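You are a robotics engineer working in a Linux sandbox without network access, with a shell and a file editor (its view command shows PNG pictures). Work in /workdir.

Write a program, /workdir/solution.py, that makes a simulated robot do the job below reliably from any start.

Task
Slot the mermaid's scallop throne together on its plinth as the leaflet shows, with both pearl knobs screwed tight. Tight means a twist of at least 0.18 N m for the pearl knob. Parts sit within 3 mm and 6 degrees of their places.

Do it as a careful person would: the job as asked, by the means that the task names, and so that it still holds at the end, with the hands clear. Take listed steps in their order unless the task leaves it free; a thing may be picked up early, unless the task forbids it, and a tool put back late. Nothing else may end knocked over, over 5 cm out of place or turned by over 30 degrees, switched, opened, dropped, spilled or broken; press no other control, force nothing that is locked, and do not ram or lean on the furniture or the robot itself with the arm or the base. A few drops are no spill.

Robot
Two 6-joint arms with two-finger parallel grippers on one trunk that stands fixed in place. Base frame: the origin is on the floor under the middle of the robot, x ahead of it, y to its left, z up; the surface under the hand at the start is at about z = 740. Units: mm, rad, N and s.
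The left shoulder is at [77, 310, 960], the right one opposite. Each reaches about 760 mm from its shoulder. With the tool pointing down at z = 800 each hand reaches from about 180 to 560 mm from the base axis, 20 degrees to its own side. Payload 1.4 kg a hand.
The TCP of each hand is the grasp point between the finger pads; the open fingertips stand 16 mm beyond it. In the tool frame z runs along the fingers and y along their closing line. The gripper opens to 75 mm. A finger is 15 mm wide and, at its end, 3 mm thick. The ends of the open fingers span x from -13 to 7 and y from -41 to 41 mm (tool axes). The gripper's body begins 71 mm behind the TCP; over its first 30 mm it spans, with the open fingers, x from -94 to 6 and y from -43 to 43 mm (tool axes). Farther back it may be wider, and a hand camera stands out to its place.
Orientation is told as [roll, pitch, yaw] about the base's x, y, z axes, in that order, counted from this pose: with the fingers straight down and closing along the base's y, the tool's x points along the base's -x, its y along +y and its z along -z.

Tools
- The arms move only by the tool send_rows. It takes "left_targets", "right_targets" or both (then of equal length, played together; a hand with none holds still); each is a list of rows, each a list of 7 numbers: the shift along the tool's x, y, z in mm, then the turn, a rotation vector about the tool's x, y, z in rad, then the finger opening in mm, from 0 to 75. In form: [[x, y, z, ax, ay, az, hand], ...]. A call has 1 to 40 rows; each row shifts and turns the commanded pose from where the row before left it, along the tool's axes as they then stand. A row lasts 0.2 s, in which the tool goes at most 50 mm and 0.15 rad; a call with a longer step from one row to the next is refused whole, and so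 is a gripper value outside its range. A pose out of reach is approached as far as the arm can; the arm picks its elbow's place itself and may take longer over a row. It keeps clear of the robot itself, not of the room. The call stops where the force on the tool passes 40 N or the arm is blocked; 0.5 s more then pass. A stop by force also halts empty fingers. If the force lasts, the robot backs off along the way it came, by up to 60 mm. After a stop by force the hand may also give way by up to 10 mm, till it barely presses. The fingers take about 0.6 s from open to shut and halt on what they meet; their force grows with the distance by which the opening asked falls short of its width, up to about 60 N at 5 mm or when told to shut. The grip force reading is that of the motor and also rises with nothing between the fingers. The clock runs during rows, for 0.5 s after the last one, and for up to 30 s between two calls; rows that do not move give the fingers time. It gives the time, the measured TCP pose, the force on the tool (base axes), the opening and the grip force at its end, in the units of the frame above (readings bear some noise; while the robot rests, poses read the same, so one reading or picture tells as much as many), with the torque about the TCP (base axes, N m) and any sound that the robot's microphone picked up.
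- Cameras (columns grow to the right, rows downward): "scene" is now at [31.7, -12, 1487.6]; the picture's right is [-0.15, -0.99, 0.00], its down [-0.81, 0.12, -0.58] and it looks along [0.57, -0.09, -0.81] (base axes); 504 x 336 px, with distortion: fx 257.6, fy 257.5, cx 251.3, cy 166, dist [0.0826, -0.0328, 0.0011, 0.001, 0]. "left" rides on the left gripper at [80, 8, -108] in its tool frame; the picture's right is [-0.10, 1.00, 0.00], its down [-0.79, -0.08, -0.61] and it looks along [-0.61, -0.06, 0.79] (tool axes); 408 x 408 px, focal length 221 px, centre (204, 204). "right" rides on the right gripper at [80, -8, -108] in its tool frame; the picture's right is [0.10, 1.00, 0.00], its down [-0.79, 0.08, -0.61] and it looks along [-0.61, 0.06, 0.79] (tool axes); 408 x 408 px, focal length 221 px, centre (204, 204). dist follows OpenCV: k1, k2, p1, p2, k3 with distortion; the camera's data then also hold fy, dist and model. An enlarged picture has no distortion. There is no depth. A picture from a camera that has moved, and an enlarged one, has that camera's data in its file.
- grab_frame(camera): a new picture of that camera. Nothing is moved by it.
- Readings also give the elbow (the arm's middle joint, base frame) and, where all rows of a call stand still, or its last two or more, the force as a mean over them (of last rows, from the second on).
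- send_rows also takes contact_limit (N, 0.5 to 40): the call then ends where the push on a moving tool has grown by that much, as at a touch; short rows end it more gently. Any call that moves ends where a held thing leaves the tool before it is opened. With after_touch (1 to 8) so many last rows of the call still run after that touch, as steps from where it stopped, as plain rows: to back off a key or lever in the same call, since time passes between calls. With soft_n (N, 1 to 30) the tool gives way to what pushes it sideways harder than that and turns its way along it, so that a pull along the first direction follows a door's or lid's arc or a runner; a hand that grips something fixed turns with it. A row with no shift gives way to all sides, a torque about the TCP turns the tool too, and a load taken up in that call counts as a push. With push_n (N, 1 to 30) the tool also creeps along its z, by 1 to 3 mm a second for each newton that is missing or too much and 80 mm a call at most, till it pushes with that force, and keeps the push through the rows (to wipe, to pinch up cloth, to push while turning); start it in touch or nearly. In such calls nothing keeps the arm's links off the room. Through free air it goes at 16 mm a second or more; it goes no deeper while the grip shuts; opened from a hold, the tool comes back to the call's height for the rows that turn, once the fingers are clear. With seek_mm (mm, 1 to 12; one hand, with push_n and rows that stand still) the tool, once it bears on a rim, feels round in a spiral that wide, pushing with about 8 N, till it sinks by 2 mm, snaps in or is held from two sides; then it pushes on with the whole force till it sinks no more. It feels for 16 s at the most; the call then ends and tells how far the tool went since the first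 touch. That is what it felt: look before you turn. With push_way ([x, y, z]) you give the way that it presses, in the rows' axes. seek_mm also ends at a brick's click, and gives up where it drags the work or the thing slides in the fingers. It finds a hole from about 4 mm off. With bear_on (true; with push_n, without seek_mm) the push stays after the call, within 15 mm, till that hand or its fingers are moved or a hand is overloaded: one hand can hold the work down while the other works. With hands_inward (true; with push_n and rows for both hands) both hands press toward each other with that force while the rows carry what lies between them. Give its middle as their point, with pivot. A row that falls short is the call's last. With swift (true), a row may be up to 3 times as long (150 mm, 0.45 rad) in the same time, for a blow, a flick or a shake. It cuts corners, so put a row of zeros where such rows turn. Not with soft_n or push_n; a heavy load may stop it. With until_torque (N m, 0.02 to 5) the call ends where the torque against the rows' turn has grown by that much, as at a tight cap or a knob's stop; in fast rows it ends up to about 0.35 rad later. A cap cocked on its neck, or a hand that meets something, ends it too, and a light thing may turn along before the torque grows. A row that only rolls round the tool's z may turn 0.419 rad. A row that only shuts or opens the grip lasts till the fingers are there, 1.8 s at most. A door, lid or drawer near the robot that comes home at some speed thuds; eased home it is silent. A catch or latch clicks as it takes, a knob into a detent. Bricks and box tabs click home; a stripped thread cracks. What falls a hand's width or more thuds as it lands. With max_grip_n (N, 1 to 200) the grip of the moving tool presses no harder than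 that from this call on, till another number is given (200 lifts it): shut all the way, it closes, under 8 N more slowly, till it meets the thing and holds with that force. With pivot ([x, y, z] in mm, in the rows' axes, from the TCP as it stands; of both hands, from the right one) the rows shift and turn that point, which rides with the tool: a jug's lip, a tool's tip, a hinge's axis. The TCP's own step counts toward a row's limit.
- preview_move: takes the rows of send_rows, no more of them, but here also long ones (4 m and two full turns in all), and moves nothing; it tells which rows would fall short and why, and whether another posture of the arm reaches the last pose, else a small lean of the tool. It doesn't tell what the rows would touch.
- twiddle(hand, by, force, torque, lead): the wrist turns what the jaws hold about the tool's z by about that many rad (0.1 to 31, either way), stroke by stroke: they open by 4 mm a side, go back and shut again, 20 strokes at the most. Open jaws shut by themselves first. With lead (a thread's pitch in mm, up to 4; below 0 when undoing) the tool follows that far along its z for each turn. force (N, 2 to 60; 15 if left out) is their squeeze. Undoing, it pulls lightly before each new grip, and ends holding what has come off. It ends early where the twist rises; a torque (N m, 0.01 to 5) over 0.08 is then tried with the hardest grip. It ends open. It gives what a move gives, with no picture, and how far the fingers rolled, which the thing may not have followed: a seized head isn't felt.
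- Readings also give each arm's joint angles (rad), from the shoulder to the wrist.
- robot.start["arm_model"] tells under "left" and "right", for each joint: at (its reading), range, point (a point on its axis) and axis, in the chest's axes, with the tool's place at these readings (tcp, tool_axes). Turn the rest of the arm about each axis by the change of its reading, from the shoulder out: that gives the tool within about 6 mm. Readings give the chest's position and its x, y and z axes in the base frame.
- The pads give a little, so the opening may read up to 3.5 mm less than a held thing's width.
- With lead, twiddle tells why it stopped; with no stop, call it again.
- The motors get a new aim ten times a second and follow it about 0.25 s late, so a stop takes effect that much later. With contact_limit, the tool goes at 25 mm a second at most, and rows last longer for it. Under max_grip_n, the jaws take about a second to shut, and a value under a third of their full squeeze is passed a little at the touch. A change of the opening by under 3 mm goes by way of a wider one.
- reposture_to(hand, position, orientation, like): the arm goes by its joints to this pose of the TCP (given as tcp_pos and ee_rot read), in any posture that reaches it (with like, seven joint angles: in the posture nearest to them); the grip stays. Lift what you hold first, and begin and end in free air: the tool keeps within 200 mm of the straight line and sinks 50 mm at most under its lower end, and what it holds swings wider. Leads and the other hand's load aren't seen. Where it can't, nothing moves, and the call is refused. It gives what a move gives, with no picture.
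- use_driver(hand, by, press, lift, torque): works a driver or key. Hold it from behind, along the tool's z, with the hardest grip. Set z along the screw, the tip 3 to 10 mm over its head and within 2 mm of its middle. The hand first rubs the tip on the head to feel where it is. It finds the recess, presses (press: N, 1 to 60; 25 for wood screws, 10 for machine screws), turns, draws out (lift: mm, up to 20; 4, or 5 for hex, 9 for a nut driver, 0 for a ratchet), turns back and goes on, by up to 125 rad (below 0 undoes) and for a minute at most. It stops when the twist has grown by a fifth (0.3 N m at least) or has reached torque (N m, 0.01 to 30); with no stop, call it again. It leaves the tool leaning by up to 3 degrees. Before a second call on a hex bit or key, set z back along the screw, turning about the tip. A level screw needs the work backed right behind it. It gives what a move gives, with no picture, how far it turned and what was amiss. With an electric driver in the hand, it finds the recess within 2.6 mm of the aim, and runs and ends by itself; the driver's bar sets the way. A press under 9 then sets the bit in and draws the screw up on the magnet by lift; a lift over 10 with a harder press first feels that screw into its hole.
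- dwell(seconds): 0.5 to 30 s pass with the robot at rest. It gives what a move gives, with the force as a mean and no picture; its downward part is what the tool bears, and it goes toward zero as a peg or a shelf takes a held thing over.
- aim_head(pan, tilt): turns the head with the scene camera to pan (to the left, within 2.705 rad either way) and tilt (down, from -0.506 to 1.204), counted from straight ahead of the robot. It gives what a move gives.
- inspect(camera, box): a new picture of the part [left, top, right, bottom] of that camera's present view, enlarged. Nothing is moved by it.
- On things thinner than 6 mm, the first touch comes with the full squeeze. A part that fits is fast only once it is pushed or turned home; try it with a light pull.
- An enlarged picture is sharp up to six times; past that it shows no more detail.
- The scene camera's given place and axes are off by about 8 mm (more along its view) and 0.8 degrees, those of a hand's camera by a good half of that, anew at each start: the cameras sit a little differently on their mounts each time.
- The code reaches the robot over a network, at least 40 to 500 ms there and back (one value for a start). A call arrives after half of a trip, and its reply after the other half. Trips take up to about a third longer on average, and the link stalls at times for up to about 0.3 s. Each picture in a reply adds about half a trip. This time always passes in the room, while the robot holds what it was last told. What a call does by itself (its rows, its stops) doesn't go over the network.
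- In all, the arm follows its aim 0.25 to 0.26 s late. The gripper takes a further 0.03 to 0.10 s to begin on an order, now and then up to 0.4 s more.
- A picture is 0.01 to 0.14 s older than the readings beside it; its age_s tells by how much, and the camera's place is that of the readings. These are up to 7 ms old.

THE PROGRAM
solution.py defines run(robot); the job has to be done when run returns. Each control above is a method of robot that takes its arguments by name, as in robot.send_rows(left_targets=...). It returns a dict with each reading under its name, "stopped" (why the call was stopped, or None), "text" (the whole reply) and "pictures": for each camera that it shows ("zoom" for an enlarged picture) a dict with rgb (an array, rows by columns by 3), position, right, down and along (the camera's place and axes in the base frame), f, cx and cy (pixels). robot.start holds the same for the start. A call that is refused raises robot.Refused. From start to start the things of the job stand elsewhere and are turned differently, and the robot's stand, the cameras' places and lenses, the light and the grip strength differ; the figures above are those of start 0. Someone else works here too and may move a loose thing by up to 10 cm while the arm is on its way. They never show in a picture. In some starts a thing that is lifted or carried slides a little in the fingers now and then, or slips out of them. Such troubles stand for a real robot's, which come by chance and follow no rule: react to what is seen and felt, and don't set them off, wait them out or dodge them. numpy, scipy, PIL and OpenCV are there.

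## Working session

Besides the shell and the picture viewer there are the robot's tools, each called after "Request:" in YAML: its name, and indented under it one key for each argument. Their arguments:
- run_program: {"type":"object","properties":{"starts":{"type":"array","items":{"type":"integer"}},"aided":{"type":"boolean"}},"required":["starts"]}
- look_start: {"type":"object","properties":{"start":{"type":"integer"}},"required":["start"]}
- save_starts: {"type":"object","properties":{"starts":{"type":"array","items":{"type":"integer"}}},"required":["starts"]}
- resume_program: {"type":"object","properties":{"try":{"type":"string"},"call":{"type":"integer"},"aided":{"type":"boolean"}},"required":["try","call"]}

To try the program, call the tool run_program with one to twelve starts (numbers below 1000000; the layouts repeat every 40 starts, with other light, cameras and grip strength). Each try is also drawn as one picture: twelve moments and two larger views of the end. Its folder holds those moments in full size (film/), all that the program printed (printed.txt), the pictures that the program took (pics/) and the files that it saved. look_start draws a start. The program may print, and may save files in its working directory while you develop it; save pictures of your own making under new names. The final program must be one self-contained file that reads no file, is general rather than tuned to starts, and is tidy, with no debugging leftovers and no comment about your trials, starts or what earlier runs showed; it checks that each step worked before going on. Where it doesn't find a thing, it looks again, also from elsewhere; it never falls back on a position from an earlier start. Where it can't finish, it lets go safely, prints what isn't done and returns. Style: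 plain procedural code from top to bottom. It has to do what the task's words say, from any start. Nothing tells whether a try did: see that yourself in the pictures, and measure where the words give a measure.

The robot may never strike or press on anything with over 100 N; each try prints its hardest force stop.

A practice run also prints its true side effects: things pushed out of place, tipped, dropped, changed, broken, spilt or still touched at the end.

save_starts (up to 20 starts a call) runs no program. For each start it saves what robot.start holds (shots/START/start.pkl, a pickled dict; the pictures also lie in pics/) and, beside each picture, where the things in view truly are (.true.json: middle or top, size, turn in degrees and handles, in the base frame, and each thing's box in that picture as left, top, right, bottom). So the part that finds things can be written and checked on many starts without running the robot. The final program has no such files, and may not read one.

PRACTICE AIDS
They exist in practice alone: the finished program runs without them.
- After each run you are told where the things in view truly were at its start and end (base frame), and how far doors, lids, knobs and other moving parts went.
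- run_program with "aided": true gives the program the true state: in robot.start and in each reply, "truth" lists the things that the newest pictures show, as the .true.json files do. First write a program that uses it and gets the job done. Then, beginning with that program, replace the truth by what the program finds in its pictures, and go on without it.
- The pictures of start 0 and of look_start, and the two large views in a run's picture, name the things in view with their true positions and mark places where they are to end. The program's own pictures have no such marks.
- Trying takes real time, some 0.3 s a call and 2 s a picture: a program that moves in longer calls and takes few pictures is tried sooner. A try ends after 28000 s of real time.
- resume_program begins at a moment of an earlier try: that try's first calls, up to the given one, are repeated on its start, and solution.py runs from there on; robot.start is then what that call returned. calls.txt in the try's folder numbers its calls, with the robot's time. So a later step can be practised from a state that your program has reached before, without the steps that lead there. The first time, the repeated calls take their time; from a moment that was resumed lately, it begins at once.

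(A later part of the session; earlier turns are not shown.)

```bash
cd /workdir; cat src/i_plan.py
```

```text
# ---------------------------------------------------------------- how things are held and where they go

PAD = 8.
RIBS = (('purple 1', 3), ('purple 2', -3), ('orange 1', 2), ('orange 2', -2), ('yellow 1', 1), ('yellow 2', -1),
        ('pink 1', 0))
IN_PLATE_RACK = {name: frame(0, y, 8) for name, y in zip(('rail 1', 'rail 2', 'panel 1', 'panel 2'), ROWS)}
IN_RIB_RACK = {name: frame(x, y, 22.3, pitch=2 * (name != 'pink 1')) for name, x, y in (
    ('purple 1', -75, -63), ('orange 2', -75, -21), ('pink 1', -75, 21), ('orange 1', -75, 63),
    ('yellow 2', 25, -63), ('purple 2', 25, 21), ('yellow 1', 25, 63))}
KNOBS = ('knob 1', 'knob 2')

# The places on the plinth, in the leaflet's order; a part fits each of its places in any of the ways listed.
PLACES = {'panel 1': [frame(-45, 0, 10, yaw=yaw) for yaw in (90, -90)],
          'panel 2': [frame(45, 0, 10, yaw=yaw) for yaw in (90, -90)],
          'rail 1': [frame(0, 28, 50, yaw=yaw) for yaw in (0, 180)],
          'rail 2': [frame(0, -28, 50, yaw=yaw) for yaw in (0, 180)],
          'seat': [frame(z=80)],
          **{name: [frame(*post, 87, yaw=yaw) for yaw in range(0, 360, 20)] for name, post in zip(KNOBS, POSTS)},
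          **{name: [frame(21 * k, 40, 103, yaw=yaw) for yaw, fits in ((0, k >= 0), (180, k <= 0)) if fits]
             for name, k in RIBS},
          'cushion': [frame(0, -8, 87, yaw=yaw) for yaw in (0, 180)]}


def pinches(x, y, z, tilts, yaws=(0, 180)):
    """Poses of the tool with the middle of its pads at a point."""
    return [frame(x, y, z, pitch=tilt, yaw=yaw) @ DOWN @ frame(z=-PAD) for tilt in tilts for yaw in yaws]


def tilt_of(pose):
    return np.degrees(np.arccos(np.clip(-np.array(pose)[..., 2, 2], -1, 1)))


GRIPS = dict(panel=pinches(0, 0, 59, range(-30, 31, 10)), rail=pinches(0, 0, 21, range(-30, 31, 10)),
             seat=pinches(0, 40, 18, range(-20, 21, 10)),
             knob=pinches(0, 0, 11.5, (0,), range(0, 360, 15)), cushion=pinches(0, 0, 13, (0, -15, 15)),
             **{colour: pinches(x + 2 * np.sin(np.radians(lean)), 0, z + 2, range(-50, 51, 5))
                for colour, (x, z, _, _, lean) in HEADS.items()})
FAR_GRIPS = dict(knob=GRIPS['knob'] + pinches(0, 0, 13, (25, 15, -15, -25, -35), range(0, 360, 15)),
                 cushion=[grip for x in (0, -22, 22) for grip in pinches(x, 0, 13, (15, 0, -15, -25, -35, -45))])
HANDLES = {'yellow 2': pinches(13, 0, 48, range(-30, 31, 15)), 'pink 1': pinches(0, 0, 52, range(-40, 41, 10)),
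           'rail 1': GRIPS['rail']}
THICKNESS = dict(seat=22, knob=26, cushion=54)
OPENINGS = dict(seat=44, knob=48, cushion=75)
FROM_ABOVE = [[frame(z=30)]]


def kind_of(name):
    return THINGS[name]['kind']


def later(name):
    return list(PLACES)[list(PLACES).index(name) + 1:]


def places_of(name):
    """A part's places on the plinth; those on the seat go by where the seat has come to lie."""
    if THINGS['seat']['on'] == 'plinth' and name in later(KNOBS[-1]):
        return [THINGS['seat']['pose'] @ inv(PLACES['seat'][0]) @ goal for goal in PLACES[name]]
    return PLACES[name]


def leaning(name, goal):
    """The cushion goes down with its front edge first, so that the fingers keep clear of the ribs."""
    if name != 'cushion':
        return np.eye(4)
    front = -goal[1, 1]
    return frame(y=25 * front) @ frame(roll=-12 * front) @ frame(y=-25 * front)


def thickness(name):
    return THICKNESS.get(kind_of(name), 6)


def open_for(name):
    return OPENINGS.get(kind_of(name), 20)


def jaws_room(pose, opening, room):
    """How clear the gripper is at a pose and on its way down to it."""
    form = (claw if opening < 25 else gripper)(round(opening))
    return min(over_table(form, pose) + 3, *[clearance(form, frame(z=rise) @ pose, room, 8.) for rise in (0, 20, 45)])


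def passages(name, goal):
    """For each way of fitting a part, the poses from its place that take the most of an arm's reach."""
    if name == 'cushion':
        return FROM_ABOVE
    return [[frame(z=20) @ stages[0][0], frame(z=15)] for _, stages in ways_in(name, goal)]


def reach_by(hand, poses, ways, grips):
    """The arm's leeway for each grip on a thing at each of the poses, by the best of the ways."""
    return np.max([np.min([reach(hand, np.array(poses)[:, None] @ step @ np.array(grips)) for step in way], 0)
                   for way in ways], 0)


def best_grip(name, grips, goals, start=None, room=None, hands=SIDES, ways=None):
    """The merit, hand, grip and goal that give the most reach and room at a thing's place and at one of its goals."""
    start, room = place(name) if start is None else start, room or obstacles(family(name))
    options = []
    for hand in hands:
        near = reach_by(hand, [start], FROM_ABOVE, grips)[0]
        for goal, ways_there in zip(goals, ways or [FROM_ABOVE] * len(goals)):
            far = np.minimum(near, reach_by(hand, [goal], ways_there, grips)[0])
            options += [(min(spare, 35) + .02 * spare - tilt_of(grip) ** 2 / 110, hand, grip, goal)
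                        for spare, grip in zip(far, grips) if spare > 6]
    best = None
    for merit, hand, grip, goal in sorted(options, key=lambda option: -option[0]):
        if best and merit < best[0]:
            break
        gaps = [jaws_room(start @ grip, open_for(name), room)]
        if gaps[0] > 1:
            gaps.append(jaws_room(goal @ grip, thickness(name) + 7, room))
        merit -= 3 * sum(6 - min(room_left, 6) for room_left in gaps)
        if min(gaps) > 1 and (not best or merit > best[0]):
            best = merit, hand, grip, goal
    return best


def merit_of(option):
    return option[0] if option else -99


def fitters(name, plinth, room):
    """The hands that may fit a part; a knob needs a wrist with room to turn at its place."""
    return [hand for hand in SIDES if name not in KNOBS or stroke_of(hand, name, plinth, room)[0] >= 40]


def final_grip(name, start, plinth, room):
    """The best grip for taking a part from start to its place."""
    goals = [plinth @ goal @ leaning(name, goal) for goal in places_of(name)]
    return best_grip(name, GRIPS[kind_of(name)], goals, start, room, fitters(name, plinth, room),
                     [passages(name, goal) for goal in places_of(name)])


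# ---------------------------------------------------------------- where to build

@lru_cache
def ground_plan(kind):
    """The corners and the sides of a shape as seen from above."""
    hull = ConvexHull(np.vstack(SHAPES[kind]['solids'])[:, :2])
    corners = hull.points[hull.vertices]
    return np.c_[corners, np.zeros(len(corners)), np.ones(len(corners))].T, hull.equations


def apart(name, poses, other_name, other_pose):
    """The gap on the table between a thing at each of the poses and another thing."""
    (corners, sides), (other_corners, other_sides) = ground_plan(kind_of(name)), ground_plan(kind_of(other_name))
    poses = inv(other_pose) @ np.array(poses)
    return np.maximum((other_sides @ (poses @ corners)[..., (0, 1, 3), :]).min(-1).max(-1),
                      (sides @ (np.linalg.inv(poses) @ other_corners)[..., (0, 1, 3), :]).min(-1).max(-1))


def beyond_table(name, poses):
    return (ROBOT['table'] @ (np.array(poses) @ ground_plan(kind_of(name))[0])[..., (0, 1, 3), :]).max((-1, -2))


def on_table(*skip):
    return [name for name, thing in THINGS.items() if thing['on'] is None and name not in skip]


def slide_path(start, goal, count=6, bend=1):
    """A board's poses from start to goal; it goes sideways and turns near the robot (bend 1) or far from it (-1)."""
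    (x, y), turn = (goal - start)[:2, 3], wrap(heading(goal) - heading(start))
    shares = np.arange(1, count + 1) / count
    early, late = 1 - (1 - shares) ** 1.45, shares ** 1.45
    ahead, aside = (early, late) if x * bend < 0 else (late, early)
    return [frame(x * a, y * b) @ start @ frame(yaw=turn * b) for a, b in zip(ahead, aside)]


def tow_path(start, goal, post, count):
    """The plinth's poses while one post is led to its place.

    The plinth trails behind the post, and the pads' friction can turn it only a little more or less than that.
    """
    pin, poses = frame(*post), [start]
    for wanted in slide_path(start @ pin, goal @ pin, count):
        now = poses[-1] @ pin
        x, y = (inv(now) @ wanted)[:2, 3]
        trail, hold = np.degrees((post[0] * y - post[1] * x, 28 * np.hypot(x, y))) / 20000
        turn = np.clip(wrap(heading(goal) - heading(now)), trail - hold, trail + hold)
        poses.append(frame(*wanted[:3, 3], yaw=heading(now) + turn) @ inv(pin))
    return poses[1:]


def path_of(name, goal, bend=1):
    """A board's poses on its way to a goal; the plinth is towed by its posts in turn."""
    if name != 'plinth':
        return slide_path(place(name), goal, bend=bend)
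    poses = [place(name)]
    for post, count in zip(POSTS * 2, (4, 2, 1)):
        poses += tow_path(poses[-1], goal, post, count)
    return poses[1:]


def cramp(name, paths, others):
    """By how many mm a board's paths come too near to other things, given with their poses."""
    worst = np.zeros(len(paths))
    for other_name, pose in others:
        wanted = np.minimum(apart(name, place(name), other_name, pose) + np.linspace(-3, 12, paths.shape[1]), 18)
        worst = np.maximum(worst, (wanted - apart(name, paths, other_name, pose)).max(-1))
    return worst


def ease(hand, poses, grips, ways=FROM_ABOVE):
    """How comfortable each grip is on a thing at each of the poses."""
    return (np.minimum(reach_by(hand, poses, ways, grips), 40) - tilt_of(grips) ** 2 / 110).astype(np.float32)


def merits(plinths, racks, names):
    """For each pair of places of the plinth and the rib rack, the comfort of the steps, mainly of the hardest."""
    steps = []
    for name in names:
        grips, best = GRIPS[kind_of(name)], np.full((len(plinths), len(racks)), -999, np.float32)
        if name in IN_RIB_RACK:
            room = [obstacle(form_of(rib), place(rib)) for rib in later(name) if rib in IN_RIB_RACK]
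        else:
            room = obstacles([*BOARDS, *PLACES])
        if kind_of(name) not in FAR_GRIPS:
            grips = [grip for grip in grips if jaws_room(place(name) @ grip, open_for(name), room) > 2] or grips
        for hand in SIDES:
            there = np.max([ease(hand, plinths @ goal @ leaning(name, goal), grips, passages(name, goal))
                            for goal in PLACES[name][:2]], 0)
            if name in IN_RIB_RACK:
                here = ease(hand, racks @ IN_RIB_RACK[name], grips)
            else:
                here = ease(hand, [place(name)], grips) + (999 if kind_of(name) in FAR_GRIPS else 10)
            for k in range(len(grips)):
                np.maximum(best, np.minimum(there[:, k, None], here[:, k]), out=best)
        steps.append(best)
    hardest = np.min(steps, 0)
    return hardest - 1.5 * (14 - hardest).clip(0) + np.mean(steps, 0) - 40


def choices(name, goals, fixed, bend=1):
    """Those of a board's goals that lie on the table and have a way to them, their paths and their costs."""
    start = place(name)
    goals = np.array([start, *goals])
    goals = goals[beyond_table(name, goals) < max(30, beyond_table(name, start) + 1)]
    paths = np.array([path_of(name, goal, bend) for goal in goals])
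    costs = 2 * cramp(name, paths, [(other_name, place(other_name)) for other_name in fixed])
    costs += np.minimum(2 * cramp(name, paths, [('cushion', place('cushion'))]), 12)
    costs[0] = -4
    costs += .15 * beyond_table(name, goals).clip(0) + np.array([gap(start, goal) for goal in goals]) @ (.03, .16)
    return goals[costs < 40], paths[costs < 40], costs[costs < 40]


AT_HOME = np.array([46, 28])  # mm and degrees from its first place within which the rib rack has to end


def homes():
    """Places of the rib rack that count as its first one."""
    return np.array([frame(x, y) @ ROBOT['rack home'] @ frame(yaw=turn) for x in range(-36, 1, 12)
                     for y in range(-24, 37, 12) for turn in range(-24, 25, 8) if np.hypot(x, y) < 39])


def home_costs(racks):
    """How far from home each place of the rib rack is, and how awkward it is to take the last rib there."""
    away = np.array([gap(ROBOT['rack home'], rack) for rack in racks])
    last = racks @ IN_RIB_RACK['pink 1']
    easy = np.max([ease(hand, last, GRIPS['pink']).max(1) for hand in SIDES], 0)
    return 25 - easy.clip(None, 25) + away @ (.2, .2) + 999 * (away >= AT_HOME).any(1)


def return_costs(racks):
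    """How hard it would be to draw the rib rack home from each of its places."""
    easy = np.max([ease(hand, racks @ IN_RIB_RACK['pink 1'], HANDLES['pink 1']).max(1) for hand in SIDES], 0)
    turns = np.array([gap(ROBOT['rack home'], rack)[1] for rack in racks])
    return 3 * (18 - easy).clip(0) + (turns - 30).clip(0)


def plan_places():
    """Where to draw the rib rack and then the plinth, so that the arms reach all that they have to."""
    x, y, yaw = *place('rib rack')[:2, 3], heading(place('rib rack'))
    fixed = on_table('rib rack', 'plinth', 'cushion', *KNOBS)
    racks = [frame(x - near, y + left, TABLE, yaw=yaw + turn)
             for near in range(15, 196, 15) for left in range(-150, 76, 15) for turn in range(-24, 37, 12)]
    racks, _, rack_costs = choices('rib rack', racks, fixed + ['plinth'])
    plinths, paths, costs = choices('plinth', [frame(x, y, TABLE, yaw=yaw) for x in range(290, 480, 12)
                                               for y in range(-240, 60, 12) for yaw in range(-110, -9, 10)], fixed)
    costs += np.min([cost + 2 * (20 - apart('plinth', plinths, 'rib rack', home)).clip(0)
                     for home, cost in zip(homes(), home_costs(homes()))], 0)
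    costs += [.22 * max(0, heading(plinth) + 55) for plinth in plinths]  # the head should see the ribs' faces
    score = merits(paths[:, -1], racks, PLACES) - costs[:, None] - rack_costs
    best = -np.inf, None, None
    for k in np.argsort(-score.max(0)):
        better = np.nonzero(score[:, k] > best[0])[0]
        if len(better):
            total = score[better, k] - 2 * cramp('plinth', paths[better], [('rib rack', racks[k])])
            best = max(best, (total.max(), plinths[better[total.argmax()]], racks[k]), key=lambda plan: plan[0])
    return best[1:]


def rib_merit(name, rack):
    """The merit of a rib's best grip when it's its turn, with the rack at a pose."""
    plinth, waiting = place('plinth'), family('rib rack')
    parts = [(form_of(rib), plinth @ places_of(rib)[0] if name in later(rib) else rack @ THINGS[rib]['pose'])
             for rib in waiting[1:] if rib != name]
    room = obstacles(waiting) + [obstacle(*part) for part in parts + [(form_of('rib rack'), rack)]]
    return merit_of(final_grip(name, rack @ THINGS[name]['pose'], plinth, room))


def rack_move(names, goals, more_costs):
    """The best of these places of the rib rack for fitting the named ribs, and the bend of the way to it."""
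    options = {}
    for bend in (1, -1):
        racks, _, costs = choices('rib rack', goals, on_table('rib rack', 'cushion'), bend)
        costs += more_costs(racks) - merits(place('plinth')[None], racks, names)[0].clip(None, 0) / 2
        for cost, rack in zip(costs, racks):
            if cost < options.get(rack.tobytes(), [np.inf])[0]:
                options[rack.tobytes()] = cost, rack, bend
    best = np.inf, None, None
    for cost, rack, bend in sorted(options.values(), key=lambda option: option[0])[:120]:
        for name in names:
            if cost < best[0]:
                cost += max(0, 15 - rib_merit(name, rack))
        if cost < best[0]:
            best = cost, rack, bend
    return best[1:]


def nearer_plate_rack():
    """Where the plate rack should stand: where it does, or a little nearer if its last panel is hard to reach."""
    goals = [frame(x, y) @ place('plate rack') @ frame(yaw=turn)
             for x, y, turn in product((-24, -36), (-12, 0, 12), range(-20, 21, 10))]
    goals, _, costs = choices('plate rack', goals, on_table('plate rack', 'cushion'))
    room = obstacles(family('plate rack'))
    easy = [merit_of(best_grip('panel 2', GRIPS['panel'], [pose], pose, room))
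            for pose in goals @ IN_PLATE_RACK['panel 2']]
    return goals[(np.minimum(easy, 20) - costs).argmax()]
```

```bash
cd /workdir; cat src/j_handle.py
```

```text
# ---------------------------------------------------------------- taking things up and moving them about the table

PLAY = np.array([8, 8, 0, 0, 0, .12])


def approach(hand, name, grip_pose, opening=None):
    """Brings the open fingers round a thing, which is found anew from just above."""
    holder = THINGS[name]['on']
    park(other(hand))
    room = obstacles([name])
    roomy = [wide for wide in (32, 26)
             if wide > open_for(name) and clearance(claw(wide), place(name) @ grip_pose, room) > 10]
    ARMS[hand]['opening'] = opening or [*roomy, open_for(name)][0]
    rise = np.vstack(form_of(name)['solids'])[:, 2].max() - grip_pose[2, 3] + 42
    travel_over(hand, place(name) @ grip_pose, rise)
    if holder:
        remeasure(name, study(hand, holder, surround(holder, 10)), (3, .5, .3, 2, 2, 1))
    elif name in BOARDS:
        study(hand, name, surround(name, 15))
    else:
        doubt = sight(hand, loose_boards(), surround(name, 250))[1]
        spread = NEAR_TABLE if name == 'cushion' else (30, 30, 0 if doubt < CLEAR else 6, 0, 0, 0)
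        if not remeasure(name, [hand_view(hand, surround(name, 35))], spread, 18):
            ROBOT['empty spots'].append(place(name))
            raise Trouble(f'the {name} is not where it was')
    pose = place(name) @ grip_pose
    glide(hand, frame(z=rise - 22) @ pose)
    settle(hand, frame(z=rise - 26) @ pose, 2.5, 2)
    glide(hand, pose, 6)
    settle(hand, pose)
    if gap(tool_pose(hand), pose)[0] > 5:
        raise Trouble(f'the fingers do not get round the {name}')


def holds(hand, name):
    return -4 < width(hand) - thickness(name) < 2.5


def take(hand, name, grip_pose):
    """Grips a thing and lifts it clear of its holder."""
    approach(hand, name, grip_pose)
    holder, sag = THINGS[name]['on'], lag(hand)
    grip(hand, 0)
    if not holds(hand, name):
        raise Trouble(f'the grip on the {name} failed')
    slid = to_step(inv(tool_pose(hand)) @ place(name) @ grip_pose) * (1, 0, 1, 0, 1, 0)
    THINGS[name].update(on=hand, pose=from_step(slid) @ inv(grip_pose))
    if holder:
        draw_out(hand, name, holder, sag)
    else:
        lift(hand, 32, 5)
    if not holds(hand, name):
        raise Trouble(f'the {name} has slipped out of the fingers')


def draw_out(hand, name, rack, sag):
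    """Sets a gripped part upright in its rack and draws it out; a part that jams would take the rack along."""
    square = heading(place(rack)) + 90 * round((heading(place(name)) - heading(place(rack))) / 90)
    upright, held = frame(*place(name)[:3, 3], yaw=square), inv(tool_pose(hand)) @ place(rack)
    for _ in range(3):
        bring(hand, name, upright, sag=sag)
        wiggle(hand, name, upright, (0, 0, 0), sag, 3, rise=36)
        if place(name)[2, 3] > upright[2, 3] + 27:
            return
        view, hiding = hand_view(hand, surround(rack, 10)), [blockers(family(rack))]
        stayed, followed = (locate([view], whole(rack), pose, (2, 2, 2, 3, 3, 3), hiding, 5)[1][0]
                            for pose in (place(rack), tool_pose(hand) @ held))
        if followed < stayed + .05:
            return
    bring(hand, name, upright, sag=sag)
    let_go(hand, name, rack, sag)
    raise Trouble(f'the {name} sticks in the {rack}')


def bring(hand, name, pose, stride=6., force=(0, 0, 0), point=(0, 0, 0), sag=None):
    """Aims to bring a held thing to a pose, and to press there with a force (N, base axes) at a point of it."""
    aim = nudged(as_read(hand, pose @ inv(THINGS[name]['pose'])), lag(hand) if sag is None else sag)
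    play(hand, line(ARMS[hand]['aim'], pressing(hand, aim, np.array(force), carry(pose, point)), stride))
    if not holds(hand, name):
        raise Trouble(f'the {name} has slipped out of the fingers')


def tilted(point, to, roll=0., pitch=0., yaw=0.):
    """A part's pose, from its place, that is turned and has a point of it at another."""
    return frame(*to, roll, pitch, yaw) @ frame(*-np.array(point, float))


def wiggle(hand, name, pose, point, sag, rounds, push=0., rise=0.):
    """Rocks a part a little about a point, while pressing it down or drawing it up."""
    aims, count = [], 6 * rounds
    for k, angle in enumerate(np.arange(count + 1) * np.pi / 3):
        size = min(1, (count - k) / 3)
        rocked = pose @ tilted(point, point, size * np.sin(angle), size * np.cos(angle), .8 * size * np.sin(angle / 2))
        aim = nudged(as_read(hand, frame(z=rise * k / count) @ rocked @ inv(THINGS[name]['pose'])), sag)
        aim = pressing(hand, aim, -push * min(1, (k + 2) / 6) * UP, carry(pose, point))
        aims += line((aims or [ARMS[hand]['aim']])[-1], aim, 10)
    play(hand, aims)


def draw_off(hand, opening):
    grip(hand, opening)
    lift(hand, 45)


def let_go(hand, name, holder, sag):
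    """Unloads the arm, opens the fingers a little and draws them up off the thing."""
    bring(hand, name, place(name), sag=sag)
    put(name, place(name), holder)
    draw_off(hand, thickness(name) + (12 if name == 'cushion' else 8))


def drag(name, path_to, handle, grips):
    """Slides a board by a handle, which is a thing that stands in it or the board's own post.

    path_to gives so many poses of its way. Where no grip lasts to the end, the hand leans a little sideways or the
    board goes a part of that way.
    """
    count = int(max(np.array(gap(place(name), path_to(6)[-1])) / (8, 2.5))) + 2
    lengths = count, count // 2, count // 4 + 1
    for steps, lean in (*product(lengths, (0, 3.5)), *product(lengths, (7,))):
        end = path_to(count)[steps - 1] @ inv(place(name)) @ place(handle)
        leant = [grip_pose @ frame(roll=roll) for grip_pose in grips for roll in {-lean, lean}]
        option = best_grip(handle, leant, [end], room=obstacles([handle]))
        if option:
            break
    else:
        raise Trouble(f'no hand can draw the {name}')
    _, hand, grip_pose, _ = option
    approach(hand, handle, grip_pose)
    sag, opening = lag(hand), ARMS[hand]['opening']
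    grip(hand, 0)
    if not holds(hand, handle):
        raise Trouble(f'the grip on the {handle} failed')
    held = inv(place(name)) @ tool_pose(hand)
    tools = [pose @ held for pose in [place(name)] + path_to(count)[:steps]]
    pull, aims = 7. if name == 'plinth' else 2.5, []
    for k, (before, tool) in enumerate(zip(tools, tools[1:])):
        way = (tool - before)[:3, 3]
        force = pull * min(1, (k + 1) / 3) * way / np.linalg.norm(way)
        aims += line((aims or [ARMS[hand]['aim']])[-1],
                     pressing(hand, nudged(as_read(hand, tool), sag), force, tool[:3, 3]), 20)
    play(hand, aims)
    for _ in range(2):
        shift(hand, between(tool_pose(hand), tools[-1]) * (.8, .8, 0, 0, 0, .8), 5)
    relax(hand)
    put(name, flat(tool_pose(hand) @ inv(held)), None)
    grip(hand, opening)
    lift(hand, 85, 8, (0, .4, -.4, .8, -.8, 1.5, -1.5))
    park(hand)
    find_board(name)


def find_board(name):
    """Finds a board in full view that may have shifted and turned a good deal."""
    view, hiding, start = head_view(surround(name, 50)), [blockers(family(name))], place(name)
    fits = [locate([view], whole(name), start @ frame(yaw=turn), ON_TABLE, hiding, 45, (-3, 0, 3))
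            for turn in range(-27, 28, 9)]
    pose, shares, _ = max(fits, key=lambda fit: fit[1][0])
    if shares[0] < SURE:
        raise Trouble(f'the {name} is not where it should be')
    put(name, flat(pose), None)


def draw_rack(name, goal, handle, slack=(10, 6), bend=1):
    """Draws a rack to within slack (mm, degrees) of a goal; each pull goes on by the handle's play."""
    play_left = between(place(name), goal).clip(-PLAY, PLAY) * .7
    for _ in range(4):
        if (np.array(gap(place(name), goal)) < slack).all():
            return
        target = nudged(goal, play_left)
        drag(name, lambda count: slide_path(place(name), target, count, bend), handle, HANDLES[handle])
        play_left = between(place(name), target).clip(-PLAY, PLAY)
    if (np.array(gap(place(name), goal)) > (24, 14)).any():
        raise Trouble(f'the {name} does not follow')


def draw_plinth(goal, slack):
    """Tows the plinth to a goal, by its posts in turn; the fingers twist on the post the way that it has to turn."""
    for post in POSTS * 2:
        pin = frame(*post)
        if gap(place('plinth') @ pin, goal @ pin)[0] > slack:
            twist = np.clip(wrap(heading(goal) - heading(tow_path(place('plinth'), goal, post, 6)[-1])), -12, 12)
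            drag('plinth', lambda count: [pose @ pin @ frame(yaw=twist * (k + 1) / count) @ inv(pin)
                                          for k, pose in enumerate(tow_path(place('plinth'), goal, post, count))],
                 'plinth', pinches(*post, 56, (0, -15, -25, -35), range(0, 360, 15)))


def outlook(name, plinth, rack):
    """The obstacles as they will stand when it is a loose thing's turn."""
    earlier = [part for part in PLACES if name in later(part)]
    moved = [(form_of('plinth'), plinth)] + [(form_of(part), plinth @ PLACES[part][0]) for part in earlier]
    moved.append((form_of('rib rack'), place('rib rack')) if name == 'cushion' else (whole('rib rack'), rack))
    return obstacles([*earlier, name, 'plinth', *family('rib rack')]) + [obstacle(*part) for part in moved]


def lies_well(name, pose, plinth, room):
    return merit_of(final_grip(name, pose, plinth, room)) > 10


def free_spots(name, start, others, *teams):
    """Places on the table clear of the others, the best first: roomy, near, and in reach of a hand from each team."""
    spots = np.array([frame(x, y, TABLE) for x in range(220, 600, 20) for y in range(-460, 420, 20)])
    spots = spots[beyond_table(name, spots) < -15]
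    gaps = np.min([apart(name, spots, *thing) for thing in others], 0).clip(None, 60)
    spare = np.min([np.max([reach(hand, spots @ GRIPS['knob'][0]) for hand in team or SIDES], 0) for team in teams], 0)
    order = np.argsort(.04 * np.linalg.norm((spots - start)[:, :3, 3], axis=1) - gaps - spare.clip(None, 40))
    return spots[order[gaps[order] > 4]]


def awkward(name, poses, plinth):
    """Tells where the cushion should not wait for the ribs: behind the throne, or near the end of the arms' reach."""
    spare = np.max([reach(hand, poses @ GRIPS['knob'][0]) for hand in SIDES], 0)
    behind = np.linalg.norm((poses - plinth @ frame(y=150))[..., :2, 3], axis=-1) < 220
    return (behind | (spare < 70)) & (name == 'cushion' and THINGS['pink 1']['on'] == 'rib rack')


def moves_of(name, start, others, margin, plinth, then):
    """The hands, grips and goals that take a loose thing from start to a free spot, the best spots first."""
    now = obstacles([name])
    grips = np.array([grip for grip in FAR_GRIPS[kind_of(name)] if jaws_room(start @ grip, open_for(name), now) > 1])
    movers = [hand for hand in SIDES if len(grips) and reach_by(hand, [start], FROM_ABOVE, grips).max() > 6]
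    spots = free_spots(name, start, others, movers, fitters(name, plinth, then))
    for free in spots[np.argsort(awkward(name, spots, plinth), kind='stable')] if movers else ():
        goals = [free @ frame(yaw=heading(start) + turn) for turn in (0, 30, -30, 60, -60, 90, -90)]
        goals = [goal for goal in goals
                 if beyond_table(name, goal) < -10 and min(apart(name, goal, *thing) for thing in others) > margin]
        move = best_grip(name, grips, goals, start, now, movers)
        if move:
            yield move[1:]


def stow(name, plinth, rack):
    """If need be, moves a loose thing out of the boards' ways, or to where a hand can take it up upright at its turn.

    A thing that lies far off may take two moves for that.
    """
    start, now, then = place(name), obstacles([name]), outlook(name, plinth, rack)
    swept = [(board, pose) for board, goal in (('plinth', plinth), ('rib rack', rack))
             for pose in path_of(board, goal) if gap(place(board), goal)[0] > 1]
    in_the_way = any(apart(name, start, board, pose) < min(apart(name, start, board, place(board)) - 4, 14)
                     for board, pose in swept)
    may_stay = not in_the_way and lies_well(name, start, plinth, then)
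    if may_stay and not awkward(name, start, plinth):
        return
    others = swept + [(thing, place(thing)) for thing in on_table(name)] + [('rib rack', ROBOT['rack home'])]

    def moves(pose, count):
        return islice(moves_of(name, pose, others, 18 if swept or may_stay else 8, plinth, then), count)

    def good(move, margin=0):
        _, grip_pose, goal = move
        return (clearance(gripper(open_for(name)), goal @ grip_pose, now) > margin
                and not (may_stay and awkward(name, goal, plinth)) and lies_well(name, goal, plinth, then))

    plans = chain(([move] for margin in (12, 0) for move in moves(start, 60) if good(move, margin)),
                  ([first, move] for first in moves(start, 0 if may_stay else 40)
                   for move in moves(first[2], 12) if good(move)),
                  ([move] for move in moves(start, 1) if in_the_way))
    for hand, grip_pose, THINGS[name]['spot'] in next(plans, ()):
        take(hand, name, grip_pose)
        set_down(hand, name)


def set_down(hand, name):
    goal = THINGS[name]['spot']
    travel_over(hand, goal @ inv(THINGS[name]['pose']), 35)
    sight(hand, loose_boards(), carry(goal, block(-250, 250, -250, 250, 0, 50)))
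    bring(hand, name, frame(z=10) @ goal)
    sag = lag(hand)
    bring(hand, name, goal, 3, (0, 0, -2.5), sag=sag)
    let_go(hand, name, None, sag)
    put(name, flat(place(name)), None)
    THINGS[name]['spot'] = None
```

View /workdir/runs/042_start25/film.png

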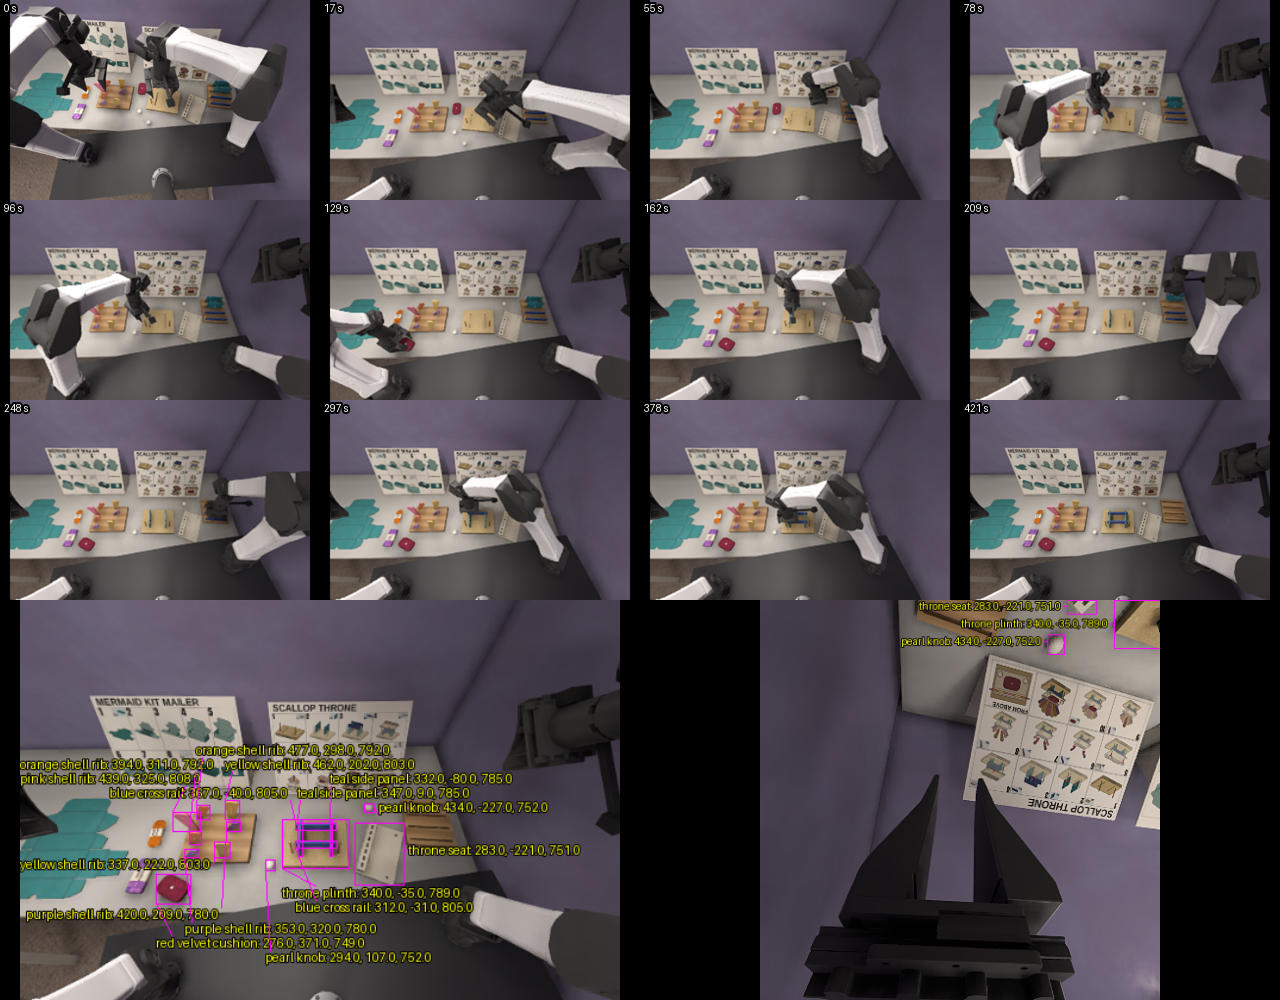

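```bash
cd /workdir; sed -n 30,200p ksim.py; cat m16.py; cat t40.py; cat dev.py
```

```text
                if min(c,l)<worst[0]: worst=min(c,l),'limb' if l<c else 'hand',T,L
        if S['travel'] and worst[0]<1:
            what=[n for n in THINGS if n not in family(h) and (clearance(form,worst[2],[obstacle(form_of(n),place(n))],10.) if worst[1]=='hand' else min(clearance(f,p,[obstacle(form_of(n),place(n))],10.) for f,p in zip(LIMBS,worst[3][1:])))<1]
            note('near',h,worst[1],round(worst[0],1),what)
        S['t']+=.7
        return reply()
def wrap_(name,f):
    old=G[name];G[name]=lambda *a,**k:f(old,*a,**k)
def _travel(old,h,p):
    S['travel']=True
    try: old(h,p)
    finally: S['travel']=False
wrap_('travel',_travel)
def _sight(h,names,pts): learn_error(h,true_of(h,read_pose(h)));return None,.2
def _approach(old,h,n,*a,**k):
    S['subject']=n
    if S['rng'].random()<S['push'] and kind_of(n) in FAR_GRIPS and THINGS[n]['on'] is None:
        for _ in range(50):
            a_=S['rng'].uniform(0,6.28);p=frame(*S['rng'].uniform(30,100)*np.array([np.cos(a_),np.sin(a_)]))@place(n)@frame(yaw=S['rng'].uniform(-30,30))
            if beyond_table(n,p)<-10 and p[0,3]>200 and min(apart(n,p,o,place(o)) for o in on_table(n))>10:
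                put(n,p,None);S['push']/=3;raise Trouble(f'(pushed {n} to {p[:2,3].round()})')
    return old(h,n,*a,**k)
wrap_('approach',_approach)
def _find_board(n):
    if S['dragged']:
        r=S['rng'];put(n,frame(*r.normal(0,4,2))@place(n)@frame(yaw=r.normal(0,5 if n=='plinth' else 2.5)),None);S['dragged']=False
        for o in on_table(n):
            if apart(n,place(n),o,place(o))<-3 and o!='wall': note('overlap',n,o,round(float(apart(n,place(n),o,place(o)))))
def _drag(old,n,*a,**k):
    S['dragged']=True;S['drags']+=1;return old(n,*a,**k)
wrap_('drag',_drag)
def _look():
    for h in SIDES: back_off(h)
    for h in SIDES:
        for n in family(h)[1:]:
            if THINGS[n].get('spot') is not None: set_down(h,n)
def _print(*a):
    if str(a[0]).startswith('Trouble'):
        e=sys.exc_info()[1];note(*a, '' if isinstance(e,Trouble) else traceback.format_exc())
def _final(old,n,*a):
    r=old(n,*a)
    if sys._getframe(2).f_code.co_name=='fit' and r and r[0]<8: note('merit',n,round(r[0]),r[1],round(float(tilt_of(r[2]))))
    return r
wrap_('final_grip',_final)
G.update(sight=_sight,spot=lambda *a:None,remeasure=lambda *a,**k:True,in_hand=lambda *a:np.ones(1),hand_view=lambda *a:None,head_view=lambda *a:None,
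         find_board=_find_board,pressing=lambda h,aim,f,p:aim,look_again=_look,print=_print)
def _twist(h,n,tool,half):
    sag=close_on(h,n,tool,-half,200);roll(h,tool,-half,half,sag,8);return True
def _thread(h,n,goal,sag):
    roll(h,frame(z=6)@place('plinth')@goal@inv(THINGS[n]['pose']),0,THINGS[n]['stroke'],sag,8,3);return True
G.update(twist_home=_twist,start_thread=_thread)
def make(seed):
    r=S['rng']=np.random.default_rng(seed)
    world(r.integers(20));anchor=place('rib rack')[:2,3];world(seed%20)
    for k in list(SHAPES):
        if k.startswith(('wall','leaflet','clutter')) and k not in THINGS: del SHAPES[k]
    d=(anchor-place('rib rack')[:2,3]+r.normal(0,10,2))*(seed>=20)
    for n in on_table(): THINGS[n]['pose']=frame(*d)@THINGS[n]['pose']
    tb=ROBOT['table'].copy();tb[:,2]-=tb[:,:2]@d;ROBOT['table']=tb
    for n in KNOBS:
        while place(n)[0,3]<195 or min(apart(n,place(n),o,place(o)) for o in on_table(n))<5 or beyond_table(n,place(n))>-5:
            put(n,frame(r.uniform(200,480),r.uniform(-340,150),TABLE),None)
    S.update(off={h:r.normal(0,.028,6)*(.7,.7,.7,1,1,1) for h in SIDES},shift=np.r_[r.normal(0,5,3),0,0,0],t=0,notes=[],travel=False,subject='panel 1',step=0,dragged=False,drags=0,push=.3,
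             read={h:parking(h) for h in SIDES},w={h:75 for h in SIDES})
    ROBOT.update({'controls':Fake(),'reply':reply(),'rack home':place('rib rack'),'empty spots':[]})
    for h,n in (('right','plinth'),('left','rib rack')):
        ARMS[h]=dict(aim=parking(h),opening=75,sightings=[]);m=place(n)[:3,3];w=outward(h,m)
        S['read'][h]=pointing(m-90*w+200*UP,np.degrees(np.arctan2(w[1],w[0])),20);ROBOT['reply']=reply();_sight(h,0,0)
        S['read'][h]=parking(h);ROBOT['reply']=reply()
def save(tag): pickle.dump((THINGS,ARMS,{k:v for k,v in ROBOT.items() if k!='controls'},{k:v for k,v in SHAPES.items() if k.startswith(('clutter','wall','leaflet'))},S),open(f'/workdir/ks/{tag}.pkl','wb'))
def restore(tag):
    a,b,c,d,s=pickle.load(open(f'/workdir/ks/{tag}.pkl','rb'));THINGS.clear();THINGS.update(a);ARMS.update(b);ROBOT.update(c,controls=Fake());SHAPES.update(d);S.update(s);ground_plan.cache_clear()
def go(seed,first=0):
    t=time.time()
    if first: restore(f'{seed}_{first}');S['notes']=[]
    else: make(seed)
    res='OK'
    for k,st in list(enumerate(dev.STEPS))[first:]:
        S['step']=k;save(f'{seed}_{k}')
        try: persist(*st)
        except Trouble: res=f'FAILED at {k} {st[0].__name__} {st[1:]}';break
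    away=gap(ROBOT['rack home'],place('rib rack'))
    if res=='OK' and (away[0]>47 or away[1]>29): res=f'RACK {np.round(away)}'
    p=place('plinth');out=[]
    for n in S['notes']:
        if n not in out: out.append(n)
    sys.stdout.write(f"== {seed} {res} plinth {p[:2,3].round()} {round(heading(p))} drags {S['drags']} sim {round(S['t'])} real {round(time.time()-t)}\n"+''.join('     '+n+'\n' for n in out));sys.stdout.flush()
if __name__=='__main__':
    os.makedirs('/workdir/ks',exist_ok=True)
    for a in sys.argv[1:]: go(*map(int,a.split(':')))
from dev import *
import dev,time,lay
W=pickle.load(open('worlds2.pkl','rb'))
def world(s):
    if isinstance(s,str) and '/' in s: load_state(s);ground_plan.cache_clear();return
    T,S,tb,A=W[int(s)];THINGS.clear();THINGS.update({k:dict(v) for k,v in T.items()});SHAPES.update(S);ARMS.update(A)
    ROBOT['table']=tb;ground_plan.cache_clear()
from kv import *
verbose()
ims=[]
for a in sys.argv[1:]:
    s,k=map(int,a.split(':'))
    go(s,k);ims.append(plan_img([('rib rack',ROBOT['rack home'])],text=str(s)))
show(ims,cols=2,width=2000)
"""dev helper: load src pieces into one namespace"""
import glob,pickle,os
os.environ.setdefault('OMP_NUM_THREADS','1')
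_src=''.join(open(f).read() for f in sorted(glob.glob('/workdir/src/[a-y]_*.py')))
exec(compile(_src,'/workdir/_all.py','exec'),globals())
open('/workdir/_all.py','w').write(_src)
from PIL import Image
np.set_printoptions(precision=2,suppress=True,linewidth=200)
def show(ims,out='/workdir/v/a.png',cols=None,width=1600):
    cols=cols or int(np.ceil(np.sqrt(len(ims)*1.4)));cols=min(cols,len(ims))
    h=max(i.shape[0] for i in ims);w=max(i.shape[1] for i in ims);M=np.zeros((h*((len(ims)-1)//cols+1),w*cols,3),np.uint8)
    for k,i in enumerate(ims): M[k//cols*h:,k%cols*w:][:i.shape[0],:i.shape[1]]=i
    if M.shape[1]>width: M=cv2.resize(M,None,fx=width/M.shape[1],fy=width/M.shape[1],interpolation=cv2.INTER_AREA)
    Image.fromarray(M).save(out)
def draw(view,items,k=1.5,text=''):
    im=cv2.resize((view['image']*1.3).clip(0,255).astype(np.uint8),None,fx=k,fy=k,interpolation=cv2.INTER_CUBIC)
    for j,(edges,pose) in enumerate(items):
        if len(edges)==0: continue
        u,_,_,ok=edge_pixels(view,edges,pose)
        for x,y in ((u[ok]+.5)*k).astype(int): im[y,x]=im[y,x-1]=[(255,0,0),(0,255,0),(0,255,255),(255,255,0)][j%4]
    cv2.putText(im,text,(3,14),0,.5,(255,255,0))
    return im
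def pose_of(p):
    M=frame(*p['position']);M[:3,:3]=Rotation.from_matrix(np.c_[p['right'],p['down'],p['along']]).as_matrix();return M
def view_of(p): return make_view(p['rgb'],pose_of(p),p['f'],p['cx'],p['cy'])
def deg6(M):
    s=to_step(M);s[3:]=np.degrees(s[3:]);return s
def load_state(path):
    a,b,c,d,n=pickle.load(open(path,'rb'));THINGS.clear();THINGS.update(a);ARMS.update(b);ROBOT.update(c);SHAPES.update(d)
    r={}
    for h in SIDES:
        M=ARMS[h]['aim'];r[h+'_tcp_pos']=M[:3,3];r[h+'_ee_rot']=Rotation.from_matrix((M@inv(DOWN))[:3,:3]).as_euler('xyz');r[h+'_gripper_width']=ARMS[h]['opening']
    ROBOT['reply']=r
```

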